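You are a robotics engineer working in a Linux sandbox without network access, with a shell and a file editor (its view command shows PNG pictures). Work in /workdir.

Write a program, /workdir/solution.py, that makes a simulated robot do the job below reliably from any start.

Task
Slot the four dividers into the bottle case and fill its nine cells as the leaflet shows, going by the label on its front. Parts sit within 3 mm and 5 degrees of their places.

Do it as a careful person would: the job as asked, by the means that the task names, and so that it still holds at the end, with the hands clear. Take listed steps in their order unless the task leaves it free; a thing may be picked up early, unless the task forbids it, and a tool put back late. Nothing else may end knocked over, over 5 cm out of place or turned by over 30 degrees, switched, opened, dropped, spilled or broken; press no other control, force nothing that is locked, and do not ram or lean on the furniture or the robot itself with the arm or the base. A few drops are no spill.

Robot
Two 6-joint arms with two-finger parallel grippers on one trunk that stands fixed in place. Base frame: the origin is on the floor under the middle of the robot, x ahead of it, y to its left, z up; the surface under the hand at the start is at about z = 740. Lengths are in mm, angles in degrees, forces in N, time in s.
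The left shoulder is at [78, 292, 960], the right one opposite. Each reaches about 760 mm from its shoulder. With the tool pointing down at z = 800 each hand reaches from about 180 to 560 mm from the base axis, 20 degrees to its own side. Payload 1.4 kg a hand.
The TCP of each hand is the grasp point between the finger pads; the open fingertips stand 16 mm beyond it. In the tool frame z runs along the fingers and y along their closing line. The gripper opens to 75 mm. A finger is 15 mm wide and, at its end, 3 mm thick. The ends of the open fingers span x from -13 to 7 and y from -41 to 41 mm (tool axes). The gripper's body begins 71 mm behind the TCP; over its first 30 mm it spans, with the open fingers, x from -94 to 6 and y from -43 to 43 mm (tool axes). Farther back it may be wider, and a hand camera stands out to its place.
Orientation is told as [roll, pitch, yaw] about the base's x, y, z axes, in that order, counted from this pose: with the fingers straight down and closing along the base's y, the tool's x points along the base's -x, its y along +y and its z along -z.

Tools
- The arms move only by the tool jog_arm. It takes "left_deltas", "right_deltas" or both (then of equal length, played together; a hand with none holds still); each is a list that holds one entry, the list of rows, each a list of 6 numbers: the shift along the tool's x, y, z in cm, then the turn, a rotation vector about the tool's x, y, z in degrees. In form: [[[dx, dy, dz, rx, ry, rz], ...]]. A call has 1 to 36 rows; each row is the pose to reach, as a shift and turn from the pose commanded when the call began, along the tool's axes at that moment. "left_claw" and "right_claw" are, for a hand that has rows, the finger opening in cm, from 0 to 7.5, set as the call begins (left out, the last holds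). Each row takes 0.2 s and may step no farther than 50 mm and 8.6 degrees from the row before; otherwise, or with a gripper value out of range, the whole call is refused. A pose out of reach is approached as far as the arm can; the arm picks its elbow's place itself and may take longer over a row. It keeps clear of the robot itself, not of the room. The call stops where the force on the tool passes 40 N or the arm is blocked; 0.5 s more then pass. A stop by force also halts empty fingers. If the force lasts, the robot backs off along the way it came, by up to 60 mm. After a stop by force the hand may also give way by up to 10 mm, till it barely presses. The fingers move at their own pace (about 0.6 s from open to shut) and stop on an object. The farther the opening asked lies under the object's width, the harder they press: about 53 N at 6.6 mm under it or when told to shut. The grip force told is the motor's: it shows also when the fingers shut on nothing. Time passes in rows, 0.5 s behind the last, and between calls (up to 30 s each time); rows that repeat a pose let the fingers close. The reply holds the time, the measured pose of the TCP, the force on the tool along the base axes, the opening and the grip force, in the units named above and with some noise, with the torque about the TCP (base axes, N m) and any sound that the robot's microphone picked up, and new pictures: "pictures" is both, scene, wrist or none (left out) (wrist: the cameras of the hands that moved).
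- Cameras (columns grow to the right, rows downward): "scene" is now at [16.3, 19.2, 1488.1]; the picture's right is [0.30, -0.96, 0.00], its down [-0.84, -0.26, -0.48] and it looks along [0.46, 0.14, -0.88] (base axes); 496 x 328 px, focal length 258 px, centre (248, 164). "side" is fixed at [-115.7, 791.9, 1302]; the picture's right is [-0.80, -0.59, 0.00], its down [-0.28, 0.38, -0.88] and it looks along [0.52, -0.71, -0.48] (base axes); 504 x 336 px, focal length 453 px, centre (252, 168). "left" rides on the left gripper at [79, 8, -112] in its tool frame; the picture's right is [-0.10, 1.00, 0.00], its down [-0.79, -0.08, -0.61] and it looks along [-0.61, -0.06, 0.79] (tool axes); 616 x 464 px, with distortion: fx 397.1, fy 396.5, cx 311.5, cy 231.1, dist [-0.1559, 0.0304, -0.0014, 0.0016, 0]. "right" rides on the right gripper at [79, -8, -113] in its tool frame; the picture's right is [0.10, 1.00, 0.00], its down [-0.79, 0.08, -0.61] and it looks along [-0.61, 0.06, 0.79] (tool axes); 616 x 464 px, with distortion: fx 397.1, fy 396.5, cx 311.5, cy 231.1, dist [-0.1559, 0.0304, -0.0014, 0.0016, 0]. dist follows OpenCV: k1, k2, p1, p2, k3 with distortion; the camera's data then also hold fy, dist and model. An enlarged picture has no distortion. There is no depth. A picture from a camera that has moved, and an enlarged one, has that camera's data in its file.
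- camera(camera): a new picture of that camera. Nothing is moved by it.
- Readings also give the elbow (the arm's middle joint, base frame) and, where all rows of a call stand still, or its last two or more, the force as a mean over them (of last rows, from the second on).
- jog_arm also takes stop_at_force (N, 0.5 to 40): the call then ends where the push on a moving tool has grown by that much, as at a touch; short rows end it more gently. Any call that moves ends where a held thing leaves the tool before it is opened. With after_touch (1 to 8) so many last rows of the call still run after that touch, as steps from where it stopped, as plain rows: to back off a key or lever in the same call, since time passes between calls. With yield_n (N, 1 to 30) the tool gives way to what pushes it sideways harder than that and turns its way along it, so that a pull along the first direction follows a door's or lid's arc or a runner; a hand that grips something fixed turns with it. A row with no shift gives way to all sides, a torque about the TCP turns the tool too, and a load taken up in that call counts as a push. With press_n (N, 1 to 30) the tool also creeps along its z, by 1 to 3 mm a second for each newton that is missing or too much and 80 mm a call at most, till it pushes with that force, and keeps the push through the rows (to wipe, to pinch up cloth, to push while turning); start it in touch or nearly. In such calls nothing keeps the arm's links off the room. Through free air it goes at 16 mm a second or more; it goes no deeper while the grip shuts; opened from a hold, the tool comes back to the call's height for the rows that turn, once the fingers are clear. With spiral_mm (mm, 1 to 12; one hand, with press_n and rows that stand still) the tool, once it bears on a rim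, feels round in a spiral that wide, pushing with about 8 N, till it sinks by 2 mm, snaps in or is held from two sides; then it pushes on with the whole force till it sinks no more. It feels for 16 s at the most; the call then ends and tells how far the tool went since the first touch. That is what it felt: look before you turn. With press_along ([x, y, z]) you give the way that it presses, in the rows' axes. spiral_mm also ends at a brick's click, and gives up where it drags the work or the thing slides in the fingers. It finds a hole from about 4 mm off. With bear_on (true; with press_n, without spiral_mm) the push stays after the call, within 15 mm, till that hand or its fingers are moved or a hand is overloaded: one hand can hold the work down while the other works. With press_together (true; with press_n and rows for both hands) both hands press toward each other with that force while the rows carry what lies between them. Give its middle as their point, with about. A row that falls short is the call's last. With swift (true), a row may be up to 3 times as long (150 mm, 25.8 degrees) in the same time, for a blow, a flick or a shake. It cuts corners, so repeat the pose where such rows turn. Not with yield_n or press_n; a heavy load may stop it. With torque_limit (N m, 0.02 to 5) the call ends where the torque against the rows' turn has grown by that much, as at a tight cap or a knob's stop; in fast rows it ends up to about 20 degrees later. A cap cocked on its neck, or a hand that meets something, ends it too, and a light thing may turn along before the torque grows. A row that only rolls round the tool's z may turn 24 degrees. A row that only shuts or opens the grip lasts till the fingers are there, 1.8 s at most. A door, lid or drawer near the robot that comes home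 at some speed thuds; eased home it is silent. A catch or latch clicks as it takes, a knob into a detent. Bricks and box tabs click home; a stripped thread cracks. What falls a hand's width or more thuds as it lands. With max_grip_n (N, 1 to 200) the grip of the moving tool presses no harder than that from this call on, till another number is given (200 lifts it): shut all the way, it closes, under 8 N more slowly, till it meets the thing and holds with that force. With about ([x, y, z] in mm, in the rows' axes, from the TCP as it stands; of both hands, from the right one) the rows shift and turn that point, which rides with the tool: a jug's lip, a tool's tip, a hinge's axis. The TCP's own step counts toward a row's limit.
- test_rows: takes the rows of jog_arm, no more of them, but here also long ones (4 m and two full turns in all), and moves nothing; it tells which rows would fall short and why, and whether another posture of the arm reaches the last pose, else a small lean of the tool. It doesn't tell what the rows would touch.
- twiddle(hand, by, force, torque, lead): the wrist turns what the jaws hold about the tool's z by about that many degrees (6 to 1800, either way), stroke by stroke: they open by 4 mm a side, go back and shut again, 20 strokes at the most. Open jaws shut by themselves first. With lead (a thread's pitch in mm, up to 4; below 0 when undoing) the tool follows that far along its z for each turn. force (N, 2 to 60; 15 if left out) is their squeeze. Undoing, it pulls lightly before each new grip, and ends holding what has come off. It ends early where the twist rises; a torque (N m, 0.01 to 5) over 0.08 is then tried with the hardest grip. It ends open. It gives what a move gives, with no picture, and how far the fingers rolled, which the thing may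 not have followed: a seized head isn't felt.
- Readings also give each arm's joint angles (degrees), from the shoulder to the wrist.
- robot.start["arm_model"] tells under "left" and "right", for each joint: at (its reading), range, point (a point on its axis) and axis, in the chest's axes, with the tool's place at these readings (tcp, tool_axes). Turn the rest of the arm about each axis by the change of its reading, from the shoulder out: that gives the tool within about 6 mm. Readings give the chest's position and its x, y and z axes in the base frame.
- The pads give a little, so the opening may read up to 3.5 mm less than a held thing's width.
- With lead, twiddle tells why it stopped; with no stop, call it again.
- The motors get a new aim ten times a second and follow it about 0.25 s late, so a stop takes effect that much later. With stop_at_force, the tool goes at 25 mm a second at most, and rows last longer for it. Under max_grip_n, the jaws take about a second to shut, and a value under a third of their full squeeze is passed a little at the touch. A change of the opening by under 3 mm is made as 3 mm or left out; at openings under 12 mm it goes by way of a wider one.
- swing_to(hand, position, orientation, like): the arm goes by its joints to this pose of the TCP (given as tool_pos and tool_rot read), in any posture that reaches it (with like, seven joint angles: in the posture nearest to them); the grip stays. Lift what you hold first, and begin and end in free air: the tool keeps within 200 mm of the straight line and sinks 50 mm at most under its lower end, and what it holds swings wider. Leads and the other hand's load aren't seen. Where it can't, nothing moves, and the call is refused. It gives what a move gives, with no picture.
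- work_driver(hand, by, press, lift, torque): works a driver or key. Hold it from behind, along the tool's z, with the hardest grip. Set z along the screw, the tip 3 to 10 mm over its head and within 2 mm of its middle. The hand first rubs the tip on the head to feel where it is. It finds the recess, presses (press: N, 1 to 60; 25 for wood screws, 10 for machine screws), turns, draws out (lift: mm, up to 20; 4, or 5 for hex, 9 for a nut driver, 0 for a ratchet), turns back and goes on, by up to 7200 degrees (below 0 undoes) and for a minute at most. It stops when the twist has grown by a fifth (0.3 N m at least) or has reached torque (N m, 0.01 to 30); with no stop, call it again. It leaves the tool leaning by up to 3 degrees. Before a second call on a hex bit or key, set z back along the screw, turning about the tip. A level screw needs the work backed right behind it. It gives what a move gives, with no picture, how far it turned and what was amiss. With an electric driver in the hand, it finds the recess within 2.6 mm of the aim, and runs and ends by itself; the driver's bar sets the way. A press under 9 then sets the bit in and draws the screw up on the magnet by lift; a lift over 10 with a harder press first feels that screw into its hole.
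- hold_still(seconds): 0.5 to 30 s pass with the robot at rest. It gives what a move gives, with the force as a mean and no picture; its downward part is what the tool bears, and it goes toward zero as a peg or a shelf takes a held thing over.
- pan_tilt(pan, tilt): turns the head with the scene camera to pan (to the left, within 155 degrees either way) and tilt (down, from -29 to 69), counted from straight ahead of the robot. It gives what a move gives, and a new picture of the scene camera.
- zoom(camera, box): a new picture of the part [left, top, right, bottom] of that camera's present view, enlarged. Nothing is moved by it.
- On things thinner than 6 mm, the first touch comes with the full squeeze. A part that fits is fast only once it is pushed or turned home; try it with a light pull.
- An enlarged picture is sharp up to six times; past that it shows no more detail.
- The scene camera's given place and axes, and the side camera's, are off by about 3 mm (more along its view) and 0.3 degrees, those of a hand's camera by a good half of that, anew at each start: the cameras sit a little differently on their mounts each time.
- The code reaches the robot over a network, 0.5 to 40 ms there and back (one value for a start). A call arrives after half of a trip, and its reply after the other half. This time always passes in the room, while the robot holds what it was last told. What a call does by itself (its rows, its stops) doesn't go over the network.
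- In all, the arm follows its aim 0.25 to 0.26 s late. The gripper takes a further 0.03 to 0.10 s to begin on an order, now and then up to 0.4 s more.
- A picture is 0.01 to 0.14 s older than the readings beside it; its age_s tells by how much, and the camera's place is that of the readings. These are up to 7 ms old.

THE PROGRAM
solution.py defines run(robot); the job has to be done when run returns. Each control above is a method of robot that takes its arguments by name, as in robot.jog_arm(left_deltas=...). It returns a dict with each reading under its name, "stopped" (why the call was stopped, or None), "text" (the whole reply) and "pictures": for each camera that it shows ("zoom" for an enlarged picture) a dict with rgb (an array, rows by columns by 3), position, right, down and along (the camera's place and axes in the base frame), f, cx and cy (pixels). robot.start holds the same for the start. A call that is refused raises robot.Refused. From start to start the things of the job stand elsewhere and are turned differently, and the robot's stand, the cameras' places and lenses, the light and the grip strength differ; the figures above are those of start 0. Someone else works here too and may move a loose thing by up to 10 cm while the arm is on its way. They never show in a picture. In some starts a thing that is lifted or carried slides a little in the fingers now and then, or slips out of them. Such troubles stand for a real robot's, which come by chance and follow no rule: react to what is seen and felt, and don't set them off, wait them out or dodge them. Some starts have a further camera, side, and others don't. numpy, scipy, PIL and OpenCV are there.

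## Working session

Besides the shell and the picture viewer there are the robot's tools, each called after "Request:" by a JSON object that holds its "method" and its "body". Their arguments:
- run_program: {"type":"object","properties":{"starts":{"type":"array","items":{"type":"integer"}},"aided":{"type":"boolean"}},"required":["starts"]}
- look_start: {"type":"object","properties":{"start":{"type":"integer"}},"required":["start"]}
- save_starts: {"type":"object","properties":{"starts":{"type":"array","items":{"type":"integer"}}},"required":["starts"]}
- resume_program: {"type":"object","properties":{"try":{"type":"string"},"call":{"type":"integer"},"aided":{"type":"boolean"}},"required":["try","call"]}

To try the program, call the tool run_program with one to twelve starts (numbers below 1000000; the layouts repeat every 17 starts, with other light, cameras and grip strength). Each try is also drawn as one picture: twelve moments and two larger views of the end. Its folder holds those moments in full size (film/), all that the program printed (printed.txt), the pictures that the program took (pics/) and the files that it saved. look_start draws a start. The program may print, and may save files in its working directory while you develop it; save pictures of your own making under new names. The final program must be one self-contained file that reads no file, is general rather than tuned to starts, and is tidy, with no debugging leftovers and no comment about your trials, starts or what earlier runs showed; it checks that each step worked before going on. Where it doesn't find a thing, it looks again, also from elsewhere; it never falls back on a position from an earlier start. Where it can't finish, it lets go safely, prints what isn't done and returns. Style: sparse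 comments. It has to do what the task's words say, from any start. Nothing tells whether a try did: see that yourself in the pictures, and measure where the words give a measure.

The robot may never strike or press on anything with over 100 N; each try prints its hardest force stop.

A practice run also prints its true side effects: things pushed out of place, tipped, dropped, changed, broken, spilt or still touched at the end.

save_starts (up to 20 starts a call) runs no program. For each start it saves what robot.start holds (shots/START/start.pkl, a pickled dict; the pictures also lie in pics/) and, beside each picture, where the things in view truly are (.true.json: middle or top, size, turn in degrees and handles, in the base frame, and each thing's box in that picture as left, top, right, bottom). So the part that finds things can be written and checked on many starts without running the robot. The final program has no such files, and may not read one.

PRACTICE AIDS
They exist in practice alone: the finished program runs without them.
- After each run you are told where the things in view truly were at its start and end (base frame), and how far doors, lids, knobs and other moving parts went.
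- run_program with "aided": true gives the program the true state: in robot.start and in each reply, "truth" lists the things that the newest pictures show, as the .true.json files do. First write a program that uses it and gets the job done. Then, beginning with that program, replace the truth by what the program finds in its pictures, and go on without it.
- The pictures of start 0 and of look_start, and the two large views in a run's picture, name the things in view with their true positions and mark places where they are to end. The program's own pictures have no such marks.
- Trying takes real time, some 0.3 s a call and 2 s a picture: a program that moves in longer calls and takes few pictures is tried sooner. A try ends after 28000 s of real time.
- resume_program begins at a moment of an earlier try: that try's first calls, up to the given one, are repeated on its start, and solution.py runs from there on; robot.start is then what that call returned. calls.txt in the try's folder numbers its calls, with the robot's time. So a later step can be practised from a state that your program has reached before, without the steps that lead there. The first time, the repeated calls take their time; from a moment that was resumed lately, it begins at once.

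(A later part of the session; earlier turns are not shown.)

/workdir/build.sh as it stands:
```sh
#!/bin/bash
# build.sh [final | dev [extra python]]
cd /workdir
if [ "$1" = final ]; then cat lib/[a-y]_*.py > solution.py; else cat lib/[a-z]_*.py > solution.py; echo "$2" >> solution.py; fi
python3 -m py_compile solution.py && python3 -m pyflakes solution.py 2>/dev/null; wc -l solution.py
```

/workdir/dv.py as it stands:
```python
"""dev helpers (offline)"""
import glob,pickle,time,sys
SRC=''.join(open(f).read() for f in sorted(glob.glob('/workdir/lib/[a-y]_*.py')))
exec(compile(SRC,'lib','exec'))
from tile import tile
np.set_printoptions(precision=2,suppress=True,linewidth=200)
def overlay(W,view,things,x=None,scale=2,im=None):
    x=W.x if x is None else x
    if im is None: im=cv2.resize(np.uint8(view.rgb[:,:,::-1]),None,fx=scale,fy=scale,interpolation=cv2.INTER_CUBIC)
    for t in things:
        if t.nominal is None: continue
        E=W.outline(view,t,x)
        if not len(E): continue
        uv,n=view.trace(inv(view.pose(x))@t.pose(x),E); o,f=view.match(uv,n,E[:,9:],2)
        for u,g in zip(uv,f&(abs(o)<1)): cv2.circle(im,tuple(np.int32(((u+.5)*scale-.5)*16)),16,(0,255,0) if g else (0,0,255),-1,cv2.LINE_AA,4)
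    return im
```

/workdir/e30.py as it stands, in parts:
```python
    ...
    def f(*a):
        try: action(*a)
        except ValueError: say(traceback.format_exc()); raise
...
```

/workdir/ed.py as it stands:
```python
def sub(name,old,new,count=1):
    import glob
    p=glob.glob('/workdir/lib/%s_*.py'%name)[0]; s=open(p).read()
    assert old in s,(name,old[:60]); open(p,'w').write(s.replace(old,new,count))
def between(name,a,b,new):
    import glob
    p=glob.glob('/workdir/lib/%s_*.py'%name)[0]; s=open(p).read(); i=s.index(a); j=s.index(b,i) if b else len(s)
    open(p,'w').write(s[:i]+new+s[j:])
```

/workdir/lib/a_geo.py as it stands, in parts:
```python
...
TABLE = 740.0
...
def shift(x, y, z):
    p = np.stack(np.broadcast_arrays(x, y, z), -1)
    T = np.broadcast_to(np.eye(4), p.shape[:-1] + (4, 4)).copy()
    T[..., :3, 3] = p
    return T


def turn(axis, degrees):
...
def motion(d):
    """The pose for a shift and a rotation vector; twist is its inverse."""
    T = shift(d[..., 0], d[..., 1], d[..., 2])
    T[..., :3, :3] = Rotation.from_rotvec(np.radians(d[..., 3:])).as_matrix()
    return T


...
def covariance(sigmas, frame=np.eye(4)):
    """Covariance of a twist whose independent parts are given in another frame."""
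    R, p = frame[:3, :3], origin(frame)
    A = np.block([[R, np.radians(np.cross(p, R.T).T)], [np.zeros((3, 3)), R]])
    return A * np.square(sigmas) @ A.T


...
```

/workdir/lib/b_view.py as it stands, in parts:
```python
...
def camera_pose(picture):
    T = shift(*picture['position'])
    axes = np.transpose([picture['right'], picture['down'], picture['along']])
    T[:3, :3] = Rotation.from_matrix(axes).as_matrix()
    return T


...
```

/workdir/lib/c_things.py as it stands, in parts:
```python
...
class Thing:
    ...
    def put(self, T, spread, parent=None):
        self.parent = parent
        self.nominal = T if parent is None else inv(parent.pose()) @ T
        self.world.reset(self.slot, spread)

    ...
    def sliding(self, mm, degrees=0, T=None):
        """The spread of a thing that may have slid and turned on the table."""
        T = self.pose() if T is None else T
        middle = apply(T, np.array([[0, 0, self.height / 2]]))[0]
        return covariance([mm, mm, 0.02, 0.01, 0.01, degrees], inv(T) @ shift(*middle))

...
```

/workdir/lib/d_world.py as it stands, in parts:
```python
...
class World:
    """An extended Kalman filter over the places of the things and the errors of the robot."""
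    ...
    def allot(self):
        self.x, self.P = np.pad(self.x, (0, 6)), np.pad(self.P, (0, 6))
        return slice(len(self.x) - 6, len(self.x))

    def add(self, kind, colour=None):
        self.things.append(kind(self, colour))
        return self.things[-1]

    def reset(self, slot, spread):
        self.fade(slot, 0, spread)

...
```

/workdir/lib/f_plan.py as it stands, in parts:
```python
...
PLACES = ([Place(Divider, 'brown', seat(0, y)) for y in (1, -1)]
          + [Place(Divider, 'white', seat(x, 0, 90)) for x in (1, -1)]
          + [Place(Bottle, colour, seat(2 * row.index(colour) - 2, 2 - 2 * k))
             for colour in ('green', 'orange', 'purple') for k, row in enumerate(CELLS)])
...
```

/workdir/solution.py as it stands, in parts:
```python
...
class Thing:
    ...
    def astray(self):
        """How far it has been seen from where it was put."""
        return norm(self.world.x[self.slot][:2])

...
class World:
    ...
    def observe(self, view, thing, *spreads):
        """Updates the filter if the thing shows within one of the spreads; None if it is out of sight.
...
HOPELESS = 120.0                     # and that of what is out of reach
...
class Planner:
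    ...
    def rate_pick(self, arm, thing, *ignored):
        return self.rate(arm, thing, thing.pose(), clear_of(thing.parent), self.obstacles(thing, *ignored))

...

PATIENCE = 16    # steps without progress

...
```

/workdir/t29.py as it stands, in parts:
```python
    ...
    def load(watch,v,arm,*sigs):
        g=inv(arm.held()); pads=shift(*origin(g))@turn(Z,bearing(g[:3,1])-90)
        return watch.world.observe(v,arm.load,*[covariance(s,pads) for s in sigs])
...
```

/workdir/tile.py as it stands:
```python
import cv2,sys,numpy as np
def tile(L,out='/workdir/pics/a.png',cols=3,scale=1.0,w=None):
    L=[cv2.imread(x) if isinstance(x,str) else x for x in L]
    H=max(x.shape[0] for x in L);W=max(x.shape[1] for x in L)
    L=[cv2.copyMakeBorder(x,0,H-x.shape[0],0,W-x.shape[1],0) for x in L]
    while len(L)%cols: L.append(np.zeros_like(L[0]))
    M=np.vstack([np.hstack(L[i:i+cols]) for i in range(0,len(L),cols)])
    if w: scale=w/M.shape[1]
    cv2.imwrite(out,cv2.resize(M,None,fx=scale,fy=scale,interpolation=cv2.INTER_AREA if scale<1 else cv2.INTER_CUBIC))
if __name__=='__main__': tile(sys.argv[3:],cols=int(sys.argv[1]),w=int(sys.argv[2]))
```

```bash
cd /workdir && sed -n '/^class Job/,$p' solution.py
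```

```text
class Job:
    def __init__(self, robot):
        self.robot = robot
        self.world = World()
        self.arms = [Arm(robot, self.world, name) for name in ('left', 'right')]
        self.watch = Watch(robot, self.world)
        self.case, self.rack = self.watch.case, self.watch.rack
        self.planner = Planner(self.world, self.case, self.rack, self.watch.leaflet)
        self.handler = Handler(self.world, self.watch, self.planner)
        self.label = Label(self.world, self.case)
        self.places = None
        self.visited = {arm: [] for arm in self.arms}
        self.reseated = []
        self.sure = self.stopover = self.done = False

    def open_places(self, colour=None):
        return [place for place in self.places or PLACES if colour in (None, place.colour)
                and not any(fills(part, place) for part in self.case.parts())]

    def seated(self, thing):
        return thing.parent is self.case and any(fills(thing, place) for place in self.places)

    def take_stock(self):
        self.handler.park(*self.arms)
        if self.case in self.watch.survey() and not self.case.parts():
            self.places, self.label.votes[:] = None, 0
        self.look_around()
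        if not (self.case.known and self.rack.known):
            raise Trouble('the case or the rack was not to be seen')
        if self.planner.bounds is None:
            view = self.watch.close_up(self.rack, 90)
            self.watch.spot(view, self.rack, 0)
            self.watch.sort_dividers(view)
            self.planner.mark_table()
        self.sure = True

    def viewpoints(self, arm, target):
        self.handler.park(*(other for other in self.arms if other is not arm))
        return viewpoints(arm, np.array(target), np.vstack([self.handler.obstacles(arm), BLANKET]))

    def look_around(self):
        """Seeks with the wrist cameras what the head cannot see."""
        for x, y in ((560, 200), (350, 200), (480, 420), (560, -20), (350, -20), (560, -260), (350, -260)):
            arm = self.arms[y < 0]
            q = self.viewpoints(arm, (x, y, TABLE)) if self.watch.missing() and not arm.load else []
            if len(q):
                score = origin(arm.frames(q)[-1])[:, 2] + 10 * self.planner.whim * self.world.random.random(len(q))
                self.handler.cross(arm, q[score.argmax()])
                view = arm.look()
                for thing in self.watch.standing():
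                    self.world.observe(view, thing)
                self.watch.seek(view)
        self.handler.park(*self.arms)

    def view_case(self, arm):
        """Looks at the case from a new posture, if it can at a side of which nothing is known."""
        q = self.viewpoints(arm, origin(self.case.pose()) + [0, 0, 50])
        if not len(q):
            arm.sightings = np.inf
            return
        if self.visited[arm]:
            score = norm((q[:, None] - self.visited[arm]) * LEVERS, axis=2).min(1)
            if self.label.side() is None:
                facing = self.label.facing(origin(arm.frames(q)[-1] @ arm.mount))
                score += 1000 * np.clip(facing[:, self.label.votes == 0], 0, 0.35).sum(1)
        else:
            score = -norm((q - np.median(q, 0)) * LEVERS, axis=1)
        self.visited[arm].append(q[score.argmax()])
        self.handler.cross(arm, q[score.argmax()])
        view = arm.look()
        if not self.world.observe(view, self.case):
            if arm.sightings < 3:
                arm.forget()
            raise Trouble('the case is not where the %s hand sought it' % arm.name)
        arm.sightings += 1
        self.label.read(view)
        for thing in self.watch.standing()[1:]:
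            self.world.observe(view, thing)

    def prepare(self):
        """Measures the errors of both arms against the case, and finds its label."""
        view = self.watch.close_up(self.case, 90)
        self.watch.spot(view, self.case, 0)
        self.label.read(view)
        for arm in self.arms[::-1]:
            while arm.sightings < 5:
                self.view_case(arm)
        for arm in self.arms * 2:
            if self.label.side() is None:
                self.view_case(arm)
        if self.label.side() is None:
            if self.label.votes.all():
                self.label.votes[:] = 0
            raise Trouble('the label is not to be seen')
        front = Case.sides[self.label.side()]
        self.places = [place._replace(pose=front @ place.pose) for place in PLACES]
        self.draw_near(self.case, self.planner.case_effort, 12)

    def draw_near(self, thing, effort, gain):
        drag = self.planner.drag(thing, lambda T: effort(self.open_places(), T), gain)
        if drag:
            self.handler.slide(thing, *drag)
        return bool(drag)

    def fetch(self, place):
        """Takes up the next thing, or first makes it easier to reach."""
        spare = [t for t in self.world.things if t.known and t.colour and not self.seated(t)]
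        things = [t for t in spare if t.parent is self.case][:1] or [t for t in spare if t.colour == place.colour]
        if not things:
            raise Trouble('no %s was to be seen' % describe(place))
        if not self.rack.parts() and self.draw_near(self.rack, lambda places, T: 0, 1):
            return
        pick = self.planner.choose(things, self.open_places(things[0].colour))
        if pick.cost > 20 and place.kind is Divider and self.draw_near(self.rack, self.planner.rack_effort, 5):
            return
        if pick.cost > 40 and self.draw_near(self.case, self.planner.case_effort, 10):
            return
        self.stopover = pick.place is None
        if pick.cost == np.inf:
            for other in self.planner.blockers(things, [t for t in spare if isinstance(t, Bottle)]):
                pick = min(pick, self.planner.choose([other], self.open_places(other.colour)), key=lambda p: p.cost)
        if pick.cost == np.inf:
            raise Trouble('no %s can be reached' % describe(place))
        self.handler.take(pick.arm, pick.thing, pick.grip)

    def best_seat(self, arm, holder, seats):
        thing, grips, solids = arm.load, inv(arm.held())[None], self.handler.obstacles(arm)
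        costs = np.array([self.planner.rate(arm, thing, holder.pose() @ T, holder.depth + 30, solids, grips)[0]
                          for T in seats])
        k, j = np.unravel_index(costs.argmin(), costs.shape)
        return seats[k] @ thing.turns[j] if costs[k, j] < np.inf else None

    def put_on_table(self, arm):
        places = self.open_places(arm.load.colour) if self.case.known else []
        costs, spots = self.planner.stopover(arm, arm.load, places, inv(arm.held())[None])
        if costs[0] == np.inf:
            raise Trouble('no free spot for the %s' % arm.load)
        self.handler.set_down(arm, spots[0])

    def put_aside(self, arm):
        """A bottle goes on the table, a divider back into the rack."""
        if isinstance(arm.load, Bottle):
            return self.put_on_table(arm)
        seat = self.best_seat(arm, self.rack, self.rack.vacant(Rack.slots))
        if seat is None:
            raise Trouble('no slot of the rack can be reached')
        self.handler.insert(arm, self.rack, seat)

    def deliver(self, arm):
        thing = arm.load
        self.handler.park(*(other for other in self.arms if other is not arm))
        seat = self.best_seat(arm, self.case, [place.pose for place in self.open_places(thing.colour)])
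        if seat is None or self.places is None or self.stopover or thing.colour != self.open_places()[0].colour:
            self.stopover = False
            return self.put_aside(arm)
        try:
            self.handler.insert(arm, self.case, seat)
        except Jam:
            self.stopover = True
            raise
        self.watch.vouched = []
        self.watch.spot(arm.look(), thing, 1)
        self.handler.park(arm)
        view = self.inspect([thing])
        if isinstance(thing, Bottle) and thing not in self.reseated:
            self.world.reset(thing.slot, thing.play)
            if self.world.observe(view, thing) and thing.astray() > 2.5:
                self.reseated.append(thing)
                thing.put(thing.pose(), thing.play, self.case)
                raise Trouble('the %s sits too far to one side and is put in once more' % thing)

    def inspect(self, parts):
        view = self.watch.close_up(self.case)
        self.watch.spot(view, self.case, 1)
        for part in parts:
            if self.world.absent(view, part, part.play):
                part.lose()
                raise Trouble('the %s is not in its place' % part)
        return view

    def step(self):
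        laden = [arm for arm in self.arms if arm.load]
        if not self.sure:
            self.take_stock()
        elif laden:
            self.deliver(laden[0])
        elif self.places is None:
            self.prepare()
        elif self.open_places():
            self.fetch(self.open_places()[0])
        else:
            self.take_stock()
            self.inspect(self.case.parts())
            self.done = True

    def attempt(self, action, *arguments):
        try:
            action(*arguments)
        except (Trouble, ValueError, self.robot.Refused) as trouble:
            print('Trouble:', trouble)
            self.sure = False
            self.planner.whim += 3

    def give_up(self):
        for arm in self.arms:
            for way in (self.put_aside, self.put_aside, self.put_on_table, self.put_on_table):
                if arm.load:
                    self.attempt(way, arm)
            self.attempt(self.handler.park, arm)
        print('Not done:', ', '.join(map(describe, self.open_places())) or 'the last check')

    def work(self):
        fewest, patience = len(PLACES), PATIENCE
        while patience and not self.done:
            self.attempt(self.step)
            patience -= 1
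            if len(self.open_places()) < fewest:
                fewest, patience, self.planner.whim = len(self.open_places()), PATIENCE, 0
        if not self.done:
            self.give_up()


def run(robot):
    Job(robot).work()
```

```bash
cd /workdir && export OMP_NUM_THREADS=1 && cat > e37.py <<'EOF'
from ed import *
sub('i',"PATIENCE = 16 ","PATIENCE = 24 ")
sub('i',"""            if self.world.observe(view, thing) and thing.astray() > 2.5:
""","""            astray = self.world.observe(view, thing) and thing.astray() > 2.5
            if astray and self.planner.rate_pick(arm, thing).min() < HOPELESS:
""")
EOF
python3 e37.py && ./build.sh final && cp solution.py final_a.py && cat > ver.py <<'EOF'
"""check pasted 'truly, at the end' lines from a file: python3 ver.py FILE"""
import sys,re,numpy as np
CELLS=[['sham','body','hand'],['hand','sham','body'],['body','hand','sham']]
for l in open(sys.argv[1]):
    T=[(m[0].strip(),np.array(eval(m[1])),float(m[2])) for m in re.findall(r'([a-z ]+) middle (\[.*?\]), turned (\S+) degrees',l)]
    if not T: continue
    c=[t for t in T if t[0]=='bottle case'][0]; a=np.radians(c[2]); R=np.array([[np.cos(a),np.sin(a)],[-np.sin(a),np.cos(a)]]); o=''
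    for n,p3,y in T:
        p=R@(p3[:2]-c[1][:2])
        if n=='divider': o+=' d%.1f/%.0f/%d'%(np.linalg.norm(p-np.where(abs(p)>12,np.sign(p)*24.1,0)),p3[2]-783,round((y-c[2])/90)%2)
        elif n.endswith('bottle'):
            k=np.round(p/48.2); ok=abs(k).max()<2 and CELLS[int(1-k[1])][int(k[0]+1)]==n[:4] and abs(p3[2]-812)<1.5
            o+=' %s%.1f'%('' if ok else 'WRONG',np.linalg.norm(p-k*48.2))
    print(l[:10],o)
EOF
ls runs/020_start60; head -c 1500 runs/020_start60/printed.txt
```

```text
1775 solution.py
calls.txt
film
film.png
log.pkl
log.txt
pics
printed.txt
said.txt
solution.py
 326  543.7  filled 6 calls 326 pics 92 real 677 cpu 38
Trouble: the green bottle sits too far to one side and is put in once more
```

Request:
{"method": "run_program", "body": {"starts": [102,105,108,111]}}

```text
start 102: the program ran to its end; ended at 838 s after 499 calls; force stops 0; side effects: none; picture: runs/021_start102/film.png
truly, at the start (base frame, mm): bottle case middle [434.0, 213.0, 783.0], turned 98.0 degrees; divider middle [324.0, 456.0, 785.0], turned -99.0 degrees; divider middle [373.0, 448.0, 785.0], turned -99.0 degrees; divider middle [423.0, 441.0, 785.0], turned -99.0 degrees; divider middle [472.0, 433.0, 785.0], turned -99.0 degrees; body wash bottle middle [285.0, 96.0, 808.0], turned 175.0 degrees; shampoo bottle middle [314.0, -21.0, 808.0], turned -136.0 degrees; hand lotion bottle middle [336.0, -145.0, 808.0], turned -142.0 degrees; shampoo bottle middle [421.0, -31.0, 808.0], turned -116.0 degrees; hand lotion bottle middle [421.0, -112.0, 808.0], turned -100.0 degrees; body wash bottle middle [384.0, -225.0, 808.0], turned -91.0 degrees; hand lotion bottle middle [512.0, 49.0, 808.0], turned -73.0 degrees; body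 wash bottle middle [544.0, -38.0, 808.0], turned -86.0 degrees; shampoo bottle middle [615.0, -115.0, 808.0], turned -47.0 degrees; divider holder middle [398.0, 444.0, 754.0], turned -99.0 degrees; leaflet middle [709.0, 244.0, 873.0], turned -90.0 degrees
truly, at the end (base frame, mm): bottle case middle [423.0, 216.0, 783.0], turned 99.0 degrees; divider middle [399.0, 213.0, 783.0], turned 99.0 degrees; divider middle [446.0, 220.0, 783.0], turned 99.0 degrees; divider middle [419.0, 240.0, 783.0], turned -172.0 degrees; divider middle [427.0, 193.0, 783.0], turned -171.0 degrees; body wash bottle middle [479.0, 177.0, 812.0], turned -157.0 degrees; shampoo bottle middle [382.0, 163.0, 812.0], turned -108.0 degrees; hand lotion bottle middle [367.0, 257.0, 812.0], turned -84.0 degrees; shampoo bottle middle [462.0, 271.0, 812.0], turned -68.0 degrees; hand lotion bottle middle [471.0, 224.0, 812.0], turned -52.0 degrees; body wash bottle middle [377.0, 209.0, 812.0], turned 7.0 degrees; hand lotion bottle middle [429.0, 169.0, 812.0], turned -75.0 degrees; body wash bottle middle [417.0, 264.0, 812.0], turned -39.0 degrees; shampoo bottle middle [421.0, 217.0, 812.0], turned -9.0 degrees; divider holder middle [398.0, 444.0, 754.0], turned -99.0 degrees
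Trouble: the orange bottle sits too far to one side and is put in once more

start 105: the program ran to its end; ended at 719 s after 433 calls; force stops 0; side effects: none; picture: runs/021_start105/film.png
truly, at the start (base frame, mm): bottle case middle [325.0, 107.0, 783.0], turned -164.0 degrees; divider middle [245.0, 293.0, 785.0], turned -55.0 degrees; divider middle [286.0, 322.0, 785.0], turned -55.0 degrees; divider middle [327.0, 350.0, 785.0], turned -55.0 degrees; divider middle [368.0, 379.0, 785.0], turned -55.0 degrees; body wash bottle middle [204.0, -40.0, 808.0], turned 174.0 degrees; shampoo bottle middle [242.0, -220.0, 808.0], turned -177.0 degrees; hand lotion bottle middle [240.0, -313.0, 808.0], turned -79.0 degrees; shampoo bottle middle [335.0, -128.0, 808.0], turned -104.0 degrees; hand lotion bottle middle [367.0, -202.0, 808.0], turned -71.0 degrees; body wash bottle middle [346.0, -290.0, 808.0], turned -88.0 degrees; hand lotion bottle middle [441.0, -101.0, 808.0], turned -67.0 degrees; body wash bottle middle [468.0, -170.0, 808.0], turned -13.0 degrees; shampoo bottle middle [526.0, -273.0, 808.0], turned -58.0 degrees; divider holder middle [307.0, 336.0, 754.0], turned -55.0 degrees; leaflet middle [673.0, 82.0, 873.0], turned -84.0 degrees
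truly, at the end (base frame, mm): bottle case middle [320.0, 110.0, 783.0], turned -164.0 degrees; divider middle [313.0, 133.0, 783.0], turned 16.0 degrees; divider middle [326.0, 87.0, 783.0], turned 16.0 degrees; divider middle [296.0, 104.0, 783.0], turned -74.0 degrees; divider middle [342.0, 117.0, 783.0], turned -74.0 degrees; body wash bottle middle [352.0, 170.0, 812.0], turned -130.0 degrees; shampoo bottle middle [320.0, 112.0, 812.0], turned -171.0 degrees; hand lotion bottle middle [308.0, 158.0, 812.0], turned -43.0 degrees; shampoo bottle middle [261.0, 142.0, 812.0], turned -75.0 degrees; hand lotion bottle middle [287.0, 50.0, 812.0], turned -75.0 degrees; body wash bottle middle [274.0, 99.0, 812.0], turned -22.0 degrees; hand lotion bottle middle [364.0, 123.0, 812.0], turned -51.0 degrees; body wash bottle middle [334.0, 64.0, 812.0], turned -8.0 degrees; shampoo bottle middle [380.0, 78.0, 812.0], turned -12.0 degrees; divider holder middle [307.0, 336.0, 754.0], turned -55.0 degrees

start 108: the program ran to its end; ended at 846 s after 500 calls; force stops 0; side effects: none; picture: runs/021_start108/film.png
truly, at the start (base frame, mm): bottle case middle [483.0, 25.0, 783.0], turned -177.0 degrees; divider middle [391.0, 290.0, 785.0], turned -80.0 degrees; divider middle [441.0, 299.0, 785.0], turned -80.0 degrees; divider middle [490.0, 308.0, 785.0], turned -80.0 degrees; divider middle [539.0, 317.0, 785.0], turned -80.0 degrees; body wash bottle middle [248.0, -153.0, 808.0], turned 179.0 degrees; shampoo bottle middle [303.0, -225.0, 808.0], turned 26.0 degrees; hand lotion bottle middle [294.0, -361.0, 808.0], turned -97.0 degrees; shampoo bottle middle [319.0, -132.0, 808.0], turned -75.0 degrees; hand lotion bottle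 middle [402.0, -266.0, 808.0], turned -93.0 degrees; body wash bottle middle [442.0, -355.0, 808.0], turned -81.0 degrees; hand lotion bottle middle [502.0, -166.0, 808.0], turned -83.0 degrees; body wash bottle middle [574.0, -238.0, 808.0], turned -66.0 degrees; shampoo bottle middle [502.0, -271.0, 808.0], turned 27.0 degrees; divider holder middle [465.0, 304.0, 754.0], turned -80.0 degrees
truly, at the end (base frame, mm): bottle case middle [445.0, 56.0, 783.0], turned -177.0 degrees; divider middle [444.0, 81.0, 783.0], turned 3.0 degrees; divider middle [447.0, 33.0, 783.0], turned 3.0 degrees; divider middle [421.0, 55.0, 783.0], turned -87.0 degrees; divider middle [469.0, 57.0, 783.0], turned -87.0 degrees; body wash bottle middle [398.0, 54.0, 812.0], turned -118.0 degrees; shampoo bottle middle [446.0, 58.0, 812.0], turned 40.0 degrees; hand lotion bottle middle [400.0, 5.0, 812.0], turned -74.0 degrees; shampoo bottle middle [394.0, 102.0, 812.0], turned -52.0 degrees; hand lotion bottle middle [441.0, 105.0, 812.0], turned 10.0 degrees; body wash bottle middle [448.0, 9.0, 812.0], turned -28.0 degrees; hand lotion bottle middle [495.0, 59.0, 812.0], turned 0.0 degrees; body wash bottle middle [489.0, 107.0, 812.0], turned 8.0 degrees; shampoo bottle middle [496.0, 12.0, 812.0], turned 61.0 degrees; divider holder middle [465.0, 304.0, 754.0], turned -80.0 degrees

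start 111: the program ran to its end; ended at 1011 s after 595 calls; force stops 0; side effects: none; picture: runs/021_start111/film.png
truly, at the start (base frame, mm): bottle case middle [514.0, 153.0, 783.0], turned 90.0 degrees; divider middle [479.0, 390.0, 785.0], turned -107.0 degrees; divider middle [527.0, 376.0, 785.0], turned -107.0 degrees; divider middle [575.0, 361.0, 785.0], turned -107.0 degrees; divider middle [623.0, 347.0, 785.0], turned -107.0 degrees; body wash bottle middle [436.0, 8.0, 808.0], turned -167.0 degrees; shampoo bottle middle [308.0, -146.0, 808.0], turned 172.0 degrees; hand lotion bottle middle [299.0, -269.0, 808.0], turned 29.0 degrees; shampoo bottle middle [356.0, -16.0, 808.0], turned -127.0 degrees; hand lotion bottle middle [421.0, -119.0, 808.0], turned -68.0 degrees; body wash bottle middle [483.0, -264.0, 808.0], turned -31.0 degrees; hand lotion bottle middle [604.0, -107.0, 808.0], turned -37.0 degrees; body wash bottle middle [572.0, -204.0, 808.0], turned -14.0 degrees; shampoo bottle middle [629.0, -275.0, 808.0], turned 4.0 degrees; divider holder middle [551.0, 369.0, 754.0], turned -107.0 degrees
truly, at the end (base frame, mm): bottle case middle [474.0, 171.0, 783.0], turned 90.0 degrees; divider middle [451.0, 171.0, 783.0], turned 90.0 degrees; divider middle [499.0, 171.0, 783.0], turned 90.0 degrees; divider middle [474.0, 195.0, 783.0], turned -180.0 degrees; divider middle [474.0, 147.0, 783.0], turned 180.0 degrees; body wash bottle middle [476.0, 218.0, 812.0], turned -138.0 degrees; shampoo bottle middle [477.0, 170.0, 812.0], turned -129.0 degrees; hand lotion bottle middle [476.0, 124.0, 812.0], turned 118.0 degrees; shampoo bottle middle [426.0, 124.0, 812.0], turned -106.0 degrees; hand lotion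 bottle middle [427.0, 220.0, 812.0], turned -19.0 degrees; body wash bottle middle [428.0, 171.0, 812.0], turned 70.0 degrees; hand lotion bottle middle [524.0, 172.0, 812.0], turned 43.0 degrees; body wash bottle middle [524.0, 122.0, 812.0], turned 46.0 degrees; shampoo bottle middle [524.0, 219.0, 812.0], turned 95.0 degrees; divider holder middle [551.0, 372.0, 754.0], turned -105.0 degrees
```

```bash
cd /workdir && cat > ver.py <<'EOF'
"""ends.txt: start, case x y yaw, 4 dividers x y, 9 bottles x y (listing order)"""
import sys,numpy as np
CELLS=['GOP','PGO','OPG']
for l in open('ends.txt'):
    v=np.array(l.split(),float); c=v[1:3]; a=np.radians(v[3]); R=np.array([[np.cos(a),np.sin(a)],[-np.sin(a),np.cos(a)]]); P=(v[4:].reshape(-1,2)-c)@R.T; o=''
    for i,p in enumerate(P[:4]): o+=' d%.1f%s'%(np.linalg.norm(p-np.where(abs(p)>12,np.sign(p)*24.1,0)),'' if (abs(p[1])>12)==(i<2) else 'WRONG')
    for p,n in zip(P[4:],'OGPGPOPOG'):
        k=np.round(p/48.2); ok=abs(k).max()<2 and CELLS[int(1-k[1])][int(k[0]+1)]==n
        o+=' %s%.1f'%('' if ok else 'WRONG',np.linalg.norm(p-k*48.2))
    print(int(v[0]),o)
EOF
cat > ends.txt <<'EOF'
102 423 216 99 399 213 446 220 419 240 427 193 479 177 382 163 367 257 462 271 471 224 377 209 429 169 417 264 421 217
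105 320 110 -164 313 133 326 87 296 104 342 117 352 170 320 112 308 158 261 142 287 50 274 99 364 123 334 64 380 78
108 445 56 -177 444 81 447 33 421 55 469 57 398 54 446 58 400 5 394 102 441 105 448 9 495 59 489 107 496 12
111 474 171 90 451 171 499 171 474 195 474 147 476 218 477 170 476 124 426 124 427 220 428 171 524 172 524 122 524 219
EOF
python3 ver.py
```

```text
102  d0.8 d0.8 d0.3 d0.8 1.4 2.3 1.3 1.1 0.6 1.7 1.7 1.6 2.2
105  d0.4 d0.7 d1.1 d1.2 1.1 2.0 2.1 1.2 0.4 2.3 2.4 0.8 1.1
108  d1.0 d1.3 d0.3 d0.3 1.2 2.2 0.7 0.5 1.7 1.2 1.9 1.6 1.6
111  d1.1 d0.9 d0.1 d0.1 2.3 3.2 2.3 1.2 1.4 2.2 2.1 2.0 1.8
```

View /workdir/runs/021_start111/film.png

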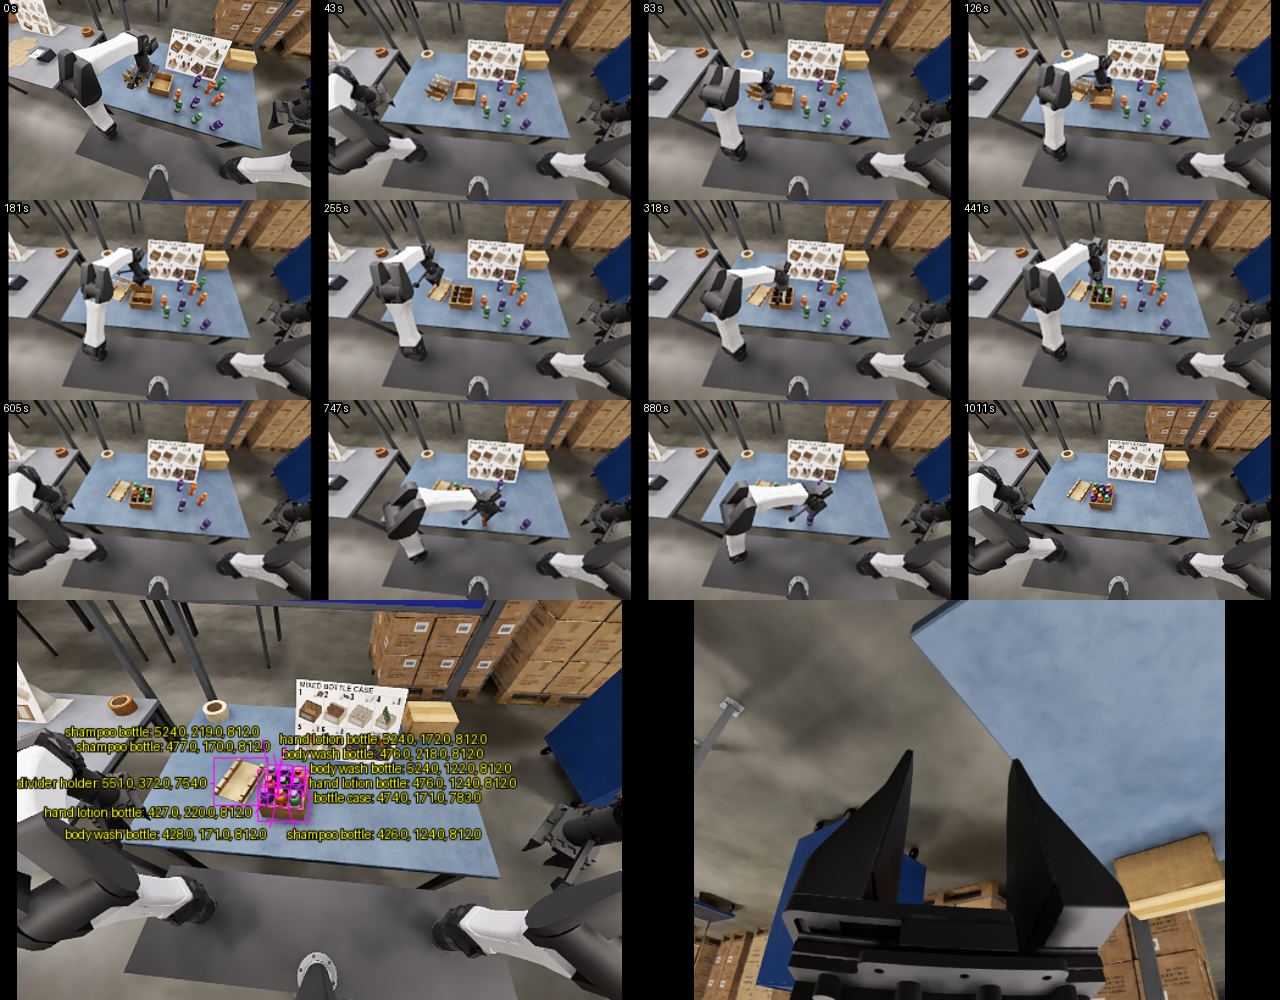

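```bash
cd /workdir && export OMP_NUM_THREADS=1 && ls runs/021_start111/pics | tail -4; cat runs/021_start111/pics/$(ls runs/021_start111/pics | grep json | tail -1); cat > fin.py <<'EOF'
"""bottle offsets from the last head close-up of a run (wide prior, so not shrunk)"""
from dv import *
import json
from PIL import Image
ends={int(l.split()[0]):np.array(l.split(),float) for l in open('ends.txt')}
for s in map(int,sys.argv[1:]):
    d=sorted(glob.glob('runs/*_start%d'%s))[-1]; f=sorted(glob.glob(d+'/pics/*zoom*.png'),key=lambda f:int(f.split('/')[-1].split('_')[0]))[-1]
    p=json.load(open(f[:-4]+'.json')); p['rgb']=np.array(Image.open(f).convert('RGB')); v=ends[s]
    W=World(); e=W.allot(); W.reset(e,covariance([3,3,5,.35,.35,.35])); C=camera_pose(p)
    c=W.add(Case); T=shift(v[1],v[2],TABLE)@turn(Z,v[3]); c.put(T,c.sliding(.3,.3,T)); B=[]
    for pl in PLACES:
        t=W.add(pl.kind,pl.colour); t.put(T@pl.pose,pl.kind.play*(4 if pl.kind is Bottle else 1),c); B.append(t)
    view=W.view(p,lambda x:C@motion(x[...,e])); ok=W.observe(view,c); o=''
    for b in B[4:]:
        W.reset(b.slot,covariance([2.5,2.5,.05,.05,.05,0])); k=W.observe(view,b); o+=' %s%s'%(b.colour[0],'%.1f'%b.astray() if k else '?')
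    print(s,ok,o)
EOF
python3 fin.py 102 105 108 111
```

```text
648_zoom.json
648_zoom.png
649_zoom.json
649_zoom.png
{"position": [22.6, 6.0, 1491.8], "right": [0.0873, -0.9962, 0.0], "down": [-0.8456, -0.0741, -0.5287], "along": [0.5267, 0.0461, -0.8488], "f": 959.6, "cx": 419.0, "cy": 205.3, "age_s": 0.045}102 True  g1.6 g1.7 g1.1 o1.3 o1.4 o0.8 p1.3 p1.4 p0.2
105 True  g0.6 g1.9 g0.7 o1.0 o2.1 o1.1 p0.7 p2.1 p2.1
108 True  g1.9 g2.3 g1.1 o0.6 o1.0 o2.3 p0.6 p1.3 p1.8
111 True  g1.0 g2.6 g1.6 o2.4 o1.7 o2.3 p1.7 p2.0 p2.1
```

```bash
cd /workdir && cmp solution.py final_a.py && wc -l solution.py && cat ends.txt && cat ver.py && cat fin.py && ls runs | tail
```

```text
1775 solution.py
102 423 216 99 399 213 446 220 419 240 427 193 479 177 382 163 367 257 462 271 471 224 377 209 429 169 417 264 421 217
105 320 110 -164 313 133 326 87 296 104 342 117 352 170 320 112 308 158 261 142 287 50 274 99 364 123 334 64 380 78
108 445 56 -177 444 81 447 33 421 55 469 57 398 54 446 58 400 5 394 102 441 105 448 9 495 59 489 107 496 12
111 474 171 90 451 171 499 171 474 195 474 147 476 218 477 170 476 124 426 124 427 220 428 171 524 172 524 122 524 219
"""ends.txt: start, case x y yaw, 4 dividers x y, 9 bottles x y (listing order)"""
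import sys,numpy as np
CELLS=['GOP','PGO','OPG']
for l in open('ends.txt'):
    v=np.array(l.split(),float); c=v[1:3]; a=np.radians(v[3]); R=np.array([[np.cos(a),np.sin(a)],[-np.sin(a),np.cos(a)]]); P=(v[4:].reshape(-1,2)-c)@R.T; o=''
    for i,p in enumerate(P[:4]): o+=' d%.1f%s'%(np.linalg.norm(p-np.where(abs(p)>12,np.sign(p)*24.1,0)),'' if (abs(p[1])>12)==(i<2) else 'WRONG')
    for p,n in zip(P[4:],'OGPGPOPOG'):
        k=np.round(p/48.2); ok=abs(k).max()<2 and CELLS[int(1-k[1])][int(k[0]+1)]==n
        o+=' %s%.1f'%('' if ok else 'WRONG',np.linalg.norm(p-k*48.2))
    print(int(v[0]),o)
"""bottle offsets from the last head close-up of a run (wide prior, so not shrunk)"""
from dv import *
import json
from PIL import Image
ends={int(l.split()[0]):np.array(l.split(),float) for l in open('ends.txt')}
for s in map(int,sys.argv[1:]):
    d=sorted(glob.glob('runs/*_start%d'%s))[-1]; f=sorted(glob.glob(d+'/pics/*zoom*.png'),key=lambda f:int(f.split('/')[-1].split('_')[0]))[-1]
    p=json.load(open(f[:-4]+'.json')); p['rgb']=np.array(Image.open(f).convert('RGB')); v=ends[s]
    W=World(); e=W.allot(); W.reset(e,covariance([3,3,5,.35,.35,.35])); C=camera_pose(p)
    c=W.add(Case); T=shift(v[1],v[2],TABLE)@turn(Z,v[3]); c.put(T,c.sliding(.3,.3,T)); B=[]
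    for pl in PLACES:
        t=W.add(pl.kind,pl.colour); t.put(T@pl.pose,pl.kind.play*(4 if pl.kind is Bottle else 1),c); B.append(t)
    view=W.view(p,lambda x:C@motion(x[...,e])); ok=W.observe(view,c); o=''
    for b in B[4:]:
        W.reset(b.slot,covariance([2.5,2.5,.05,.05,.05,0])); k=W.observe(view,b); o+=' %s%s'%(b.colour[0],'%.1f'%b.astray() if k else '?')
    print(s,ok,o)
018_start56
018_start68
019_start57
019_start68
020_start57
020_start60
021_start102
021_start105
021_start108
021_start111
```

Request:
{"method": "run_program", "body": {"starts": [103,106,109]}}

```text
start 103: the program ran to its end; ended at 943 s after 560 calls; force stops 0; side effects: none; picture: runs/022_start103/film.png
truly, at the start (base frame, mm): bottle case middle [496.0, 177.0, 783.0], turned -80.0 degrees; divider middle [382.0, 390.0, 785.0], turned -83.0 degrees; divider middle [432.0, 397.0, 785.0], turned -83.0 degrees; divider middle [481.0, 403.0, 785.0], turned -83.0 degrees; divider middle [531.0, 410.0, 785.0], turned -83.0 degrees; body wash bottle middle [369.0, -22.0, 808.0], turned 161.0 degrees; shampoo bottle middle [414.0, -104.0, 808.0], turned -135.0 degrees; hand lotion bottle middle [454.0, -173.0, 808.0], turned -90.0 degrees; shampoo bottle middle [462.0, -14.0, 808.0], turned -95.0 degrees; hand lotion bottle middle [535.0, -95.0, 808.0], turned -127.0 degrees; body wash bottle middle [539.0, -178.0, 808.0], turned -68.0 degrees; hand lotion bottle middle [594.0, -12.0, 808.0], turned 175.0 degrees; body wash bottle middle [611.0, -83.0, 808.0], turned -18.0 degrees; shampoo bottle middle [722.0, -193.0, 808.0], turned 0.0 degrees; divider holder middle [457.0, 400.0, 754.0], turned -83.0 degrees
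truly, at the end (base frame, mm): bottle case middle [453.0, 192.0, 783.0], turned -80.0 degrees; divider middle [429.0, 187.0, 783.0], turned 100.0 degrees; divider middle [476.0, 196.0, 783.0], turned 100.0 degrees; divider middle [449.0, 215.0, 783.0], turned -170.0 degrees; divider middle [457.0, 168.0, 783.0], turned -170.0 degrees; body wash bottle middle [397.0, 233.0, 812.0], turned -179.0 degrees; shampoo bottle middle [491.0, 247.0, 812.0], turned -95.0 degrees; hand lotion bottle middle [406.0, 184.0, 812.0], turned -20.0 degrees; shampoo bottle middle [413.0, 137.0, 812.0], turned -76.0 degrees; hand lotion bottle middle [445.0, 239.0, 812.0], turned -56.0 degrees; body wash bottle middle [460.0, 144.0, 812.0], turned -28.0 degrees; hand lotion bottle middle [510.0, 152.0, 812.0], turned -176.0 degrees; body wash bottle middle [502.0, 200.0, 812.0], turned 22.0 degrees; shampoo bottle middle [452.0, 193.0, 812.0], turned 30.0 degrees; divider holder middle [457.0, 400.0, 754.0], turned -83.0 degrees

start 106: the program ran to its end; ended at 701 s after 431 calls; force stops 0; side effects: none; picture: runs/022_start106/film.png
truly, at the start (base frame, mm): bottle case middle [422.0, -29.0, 783.0], turned -77.0 degrees; divider middle [269.0, 167.0, 785.0], turned -93.0 degrees; divider middle [319.0, 165.0, 785.0], turned -93.0 degrees; divider middle [369.0, 162.0, 785.0], turned -93.0 degrees; divider middle [419.0, 160.0, 785.0], turned -93.0 degrees; body wash bottle middle [307.0, -178.0, 808.0], turned -140.0 degrees; shampoo bottle middle [268.0, -256.0, 808.0], turned -158.0 degrees; hand lotion bottle middle [344.0, -374.0, 808.0], turned -138.0 degrees; shampoo bottle middle [427.0, -197.0, 808.0], turned -121.0 degrees; hand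 lotion bottle middle [374.0, -297.0, 808.0], turned -75.0 degrees; body wash bottle middle [434.0, -377.0, 808.0], turned -82.0 degrees; hand lotion bottle middle [557.0, -220.0, 808.0], turned -39.0 degrees; body wash bottle middle [593.0, -306.0, 808.0], turned -38.0 degrees; shampoo bottle middle [646.0, -380.0, 808.0], turned -40.0 degrees; divider holder middle [344.0, 163.0, 754.0], turned -93.0 degrees; leaflet middle [654.0, 85.0, 873.0], turned -86.0 degrees
truly, at the end (base frame, mm): bottle case middle [376.0, -27.0, 783.0], turned -77.0 degrees; divider middle [352.0, -33.0, 783.0], turned -77.0 degrees; divider middle [399.0, -22.0, 783.0], turned -77.0 degrees; divider middle [370.0, -5.0, 783.0], turned 13.0 degrees; divider middle [381.0, -51.0, 783.0], turned 13.0 degrees; body wash bottle middle [318.0, 8.0, 812.0], turned -117.0 degrees; shampoo bottle middle [340.0, -85.0, 812.0], turned -155.0 degrees; hand lotion bottle middle [328.0, -39.0, 812.0], turned -113.0 degrees; shampoo bottle middle [376.0, -27.0, 812.0], turned -99.0 degrees; hand lotion bottle middle [366.0, 20.0, 812.0], turned -22.0 degrees; body wash bottle middle [386.0, -75.0, 812.0], turned -49.0 degrees; hand lotion bottle middle [434.0, -64.0, 812.0], turned -26.0 degrees; body wash bottle middle [423.0, -18.0, 812.0], turned -14.0 degrees; shampoo bottle middle [413.0, 30.0, 812.0], turned 23.0 degrees; divider holder middle [345.0, 163.0, 754.0], turned -93.0 degrees

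start 109: the program ran to its end; ended at 1009 s after 596 calls; force stops 0; side effects: none; picture: runs/022_start109/film.png
truly, at the start (base frame, mm): bottle case middle [543.0, 167.0, 783.0], turned -8.0 degrees; divider middle [448.0, 400.0, 785.0], turned -75.0 degrees; divider middle [496.0, 413.0, 785.0], turned -75.0 degrees; divider middle [545.0, 425.0, 785.0], turned -75.0 degrees; divider middle [593.0, 438.0, 785.0], turned -75.0 degrees; body wash bottle middle [491.0, 17.0, 808.0], turned -179.0 degrees; shampoo bottle middle [396.0, -131.0, 808.0], turned -161.0 degrees; hand lotion bottle middle [321.0, -254.0, 808.0], turned -140.0 degrees; shampoo bottle middle [580.0, 36.0, 808.0], turned -101.0 degrees; hand lotion bottle middle [350.0, -38.0, 808.0], turned -122.0 degrees; body wash bottle middle [439.0, -216.0, 808.0], turned -45.0 degrees; hand lotion bottle middle [631.0, -65.0, 808.0], turned -25.0 degrees; body wash bottle middle [527.0, -117.0, 808.0], turned -81.0 degrees; shampoo bottle middle [522.0, -271.0, 808.0], turned -161.0 degrees; divider holder middle [521.0, 419.0, 754.0], turned -75.0 degrees
truly, at the end (base frame, mm): bottle case middle [437.0, 208.0, 783.0], turned -8.0 degrees; divider middle [440.0, 232.0, 783.0], turned -8.0 degrees; divider middle [434.0, 185.0, 783.0], turned -8.0 degrees; divider middle [413.0, 212.0, 783.0], turned 82.0 degrees; divider middle [460.0, 205.0, 783.0], turned 82.0 degrees; body wash bottle middle [384.0, 169.0, 812.0], turned -137.0 degrees; shampoo bottle middle [395.0, 264.0, 812.0], turned -119.0 degrees; hand lotion bottle middle [389.0, 215.0, 812.0], turned -58.0 degrees; shampoo bottle middle [479.0, 156.0, 812.0], turned -89.0 degrees; hand lotion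 bottle middle [430.0, 162.0, 812.0], turned -80.0 degrees; body wash bottle middle [444.0, 256.0, 812.0], turned 67.0 degrees; hand lotion bottle middle [492.0, 250.0, 812.0], turned 48.0 degrees; body wash bottle middle [484.0, 202.0, 812.0], turned -9.0 degrees; shampoo bottle middle [435.0, 209.0, 812.0], turned -119.0 degrees; divider holder middle [521.0, 412.0, 754.0], turned -78.0 degrees
Trouble: the green bottle sits too far to one side and is put in once more
```

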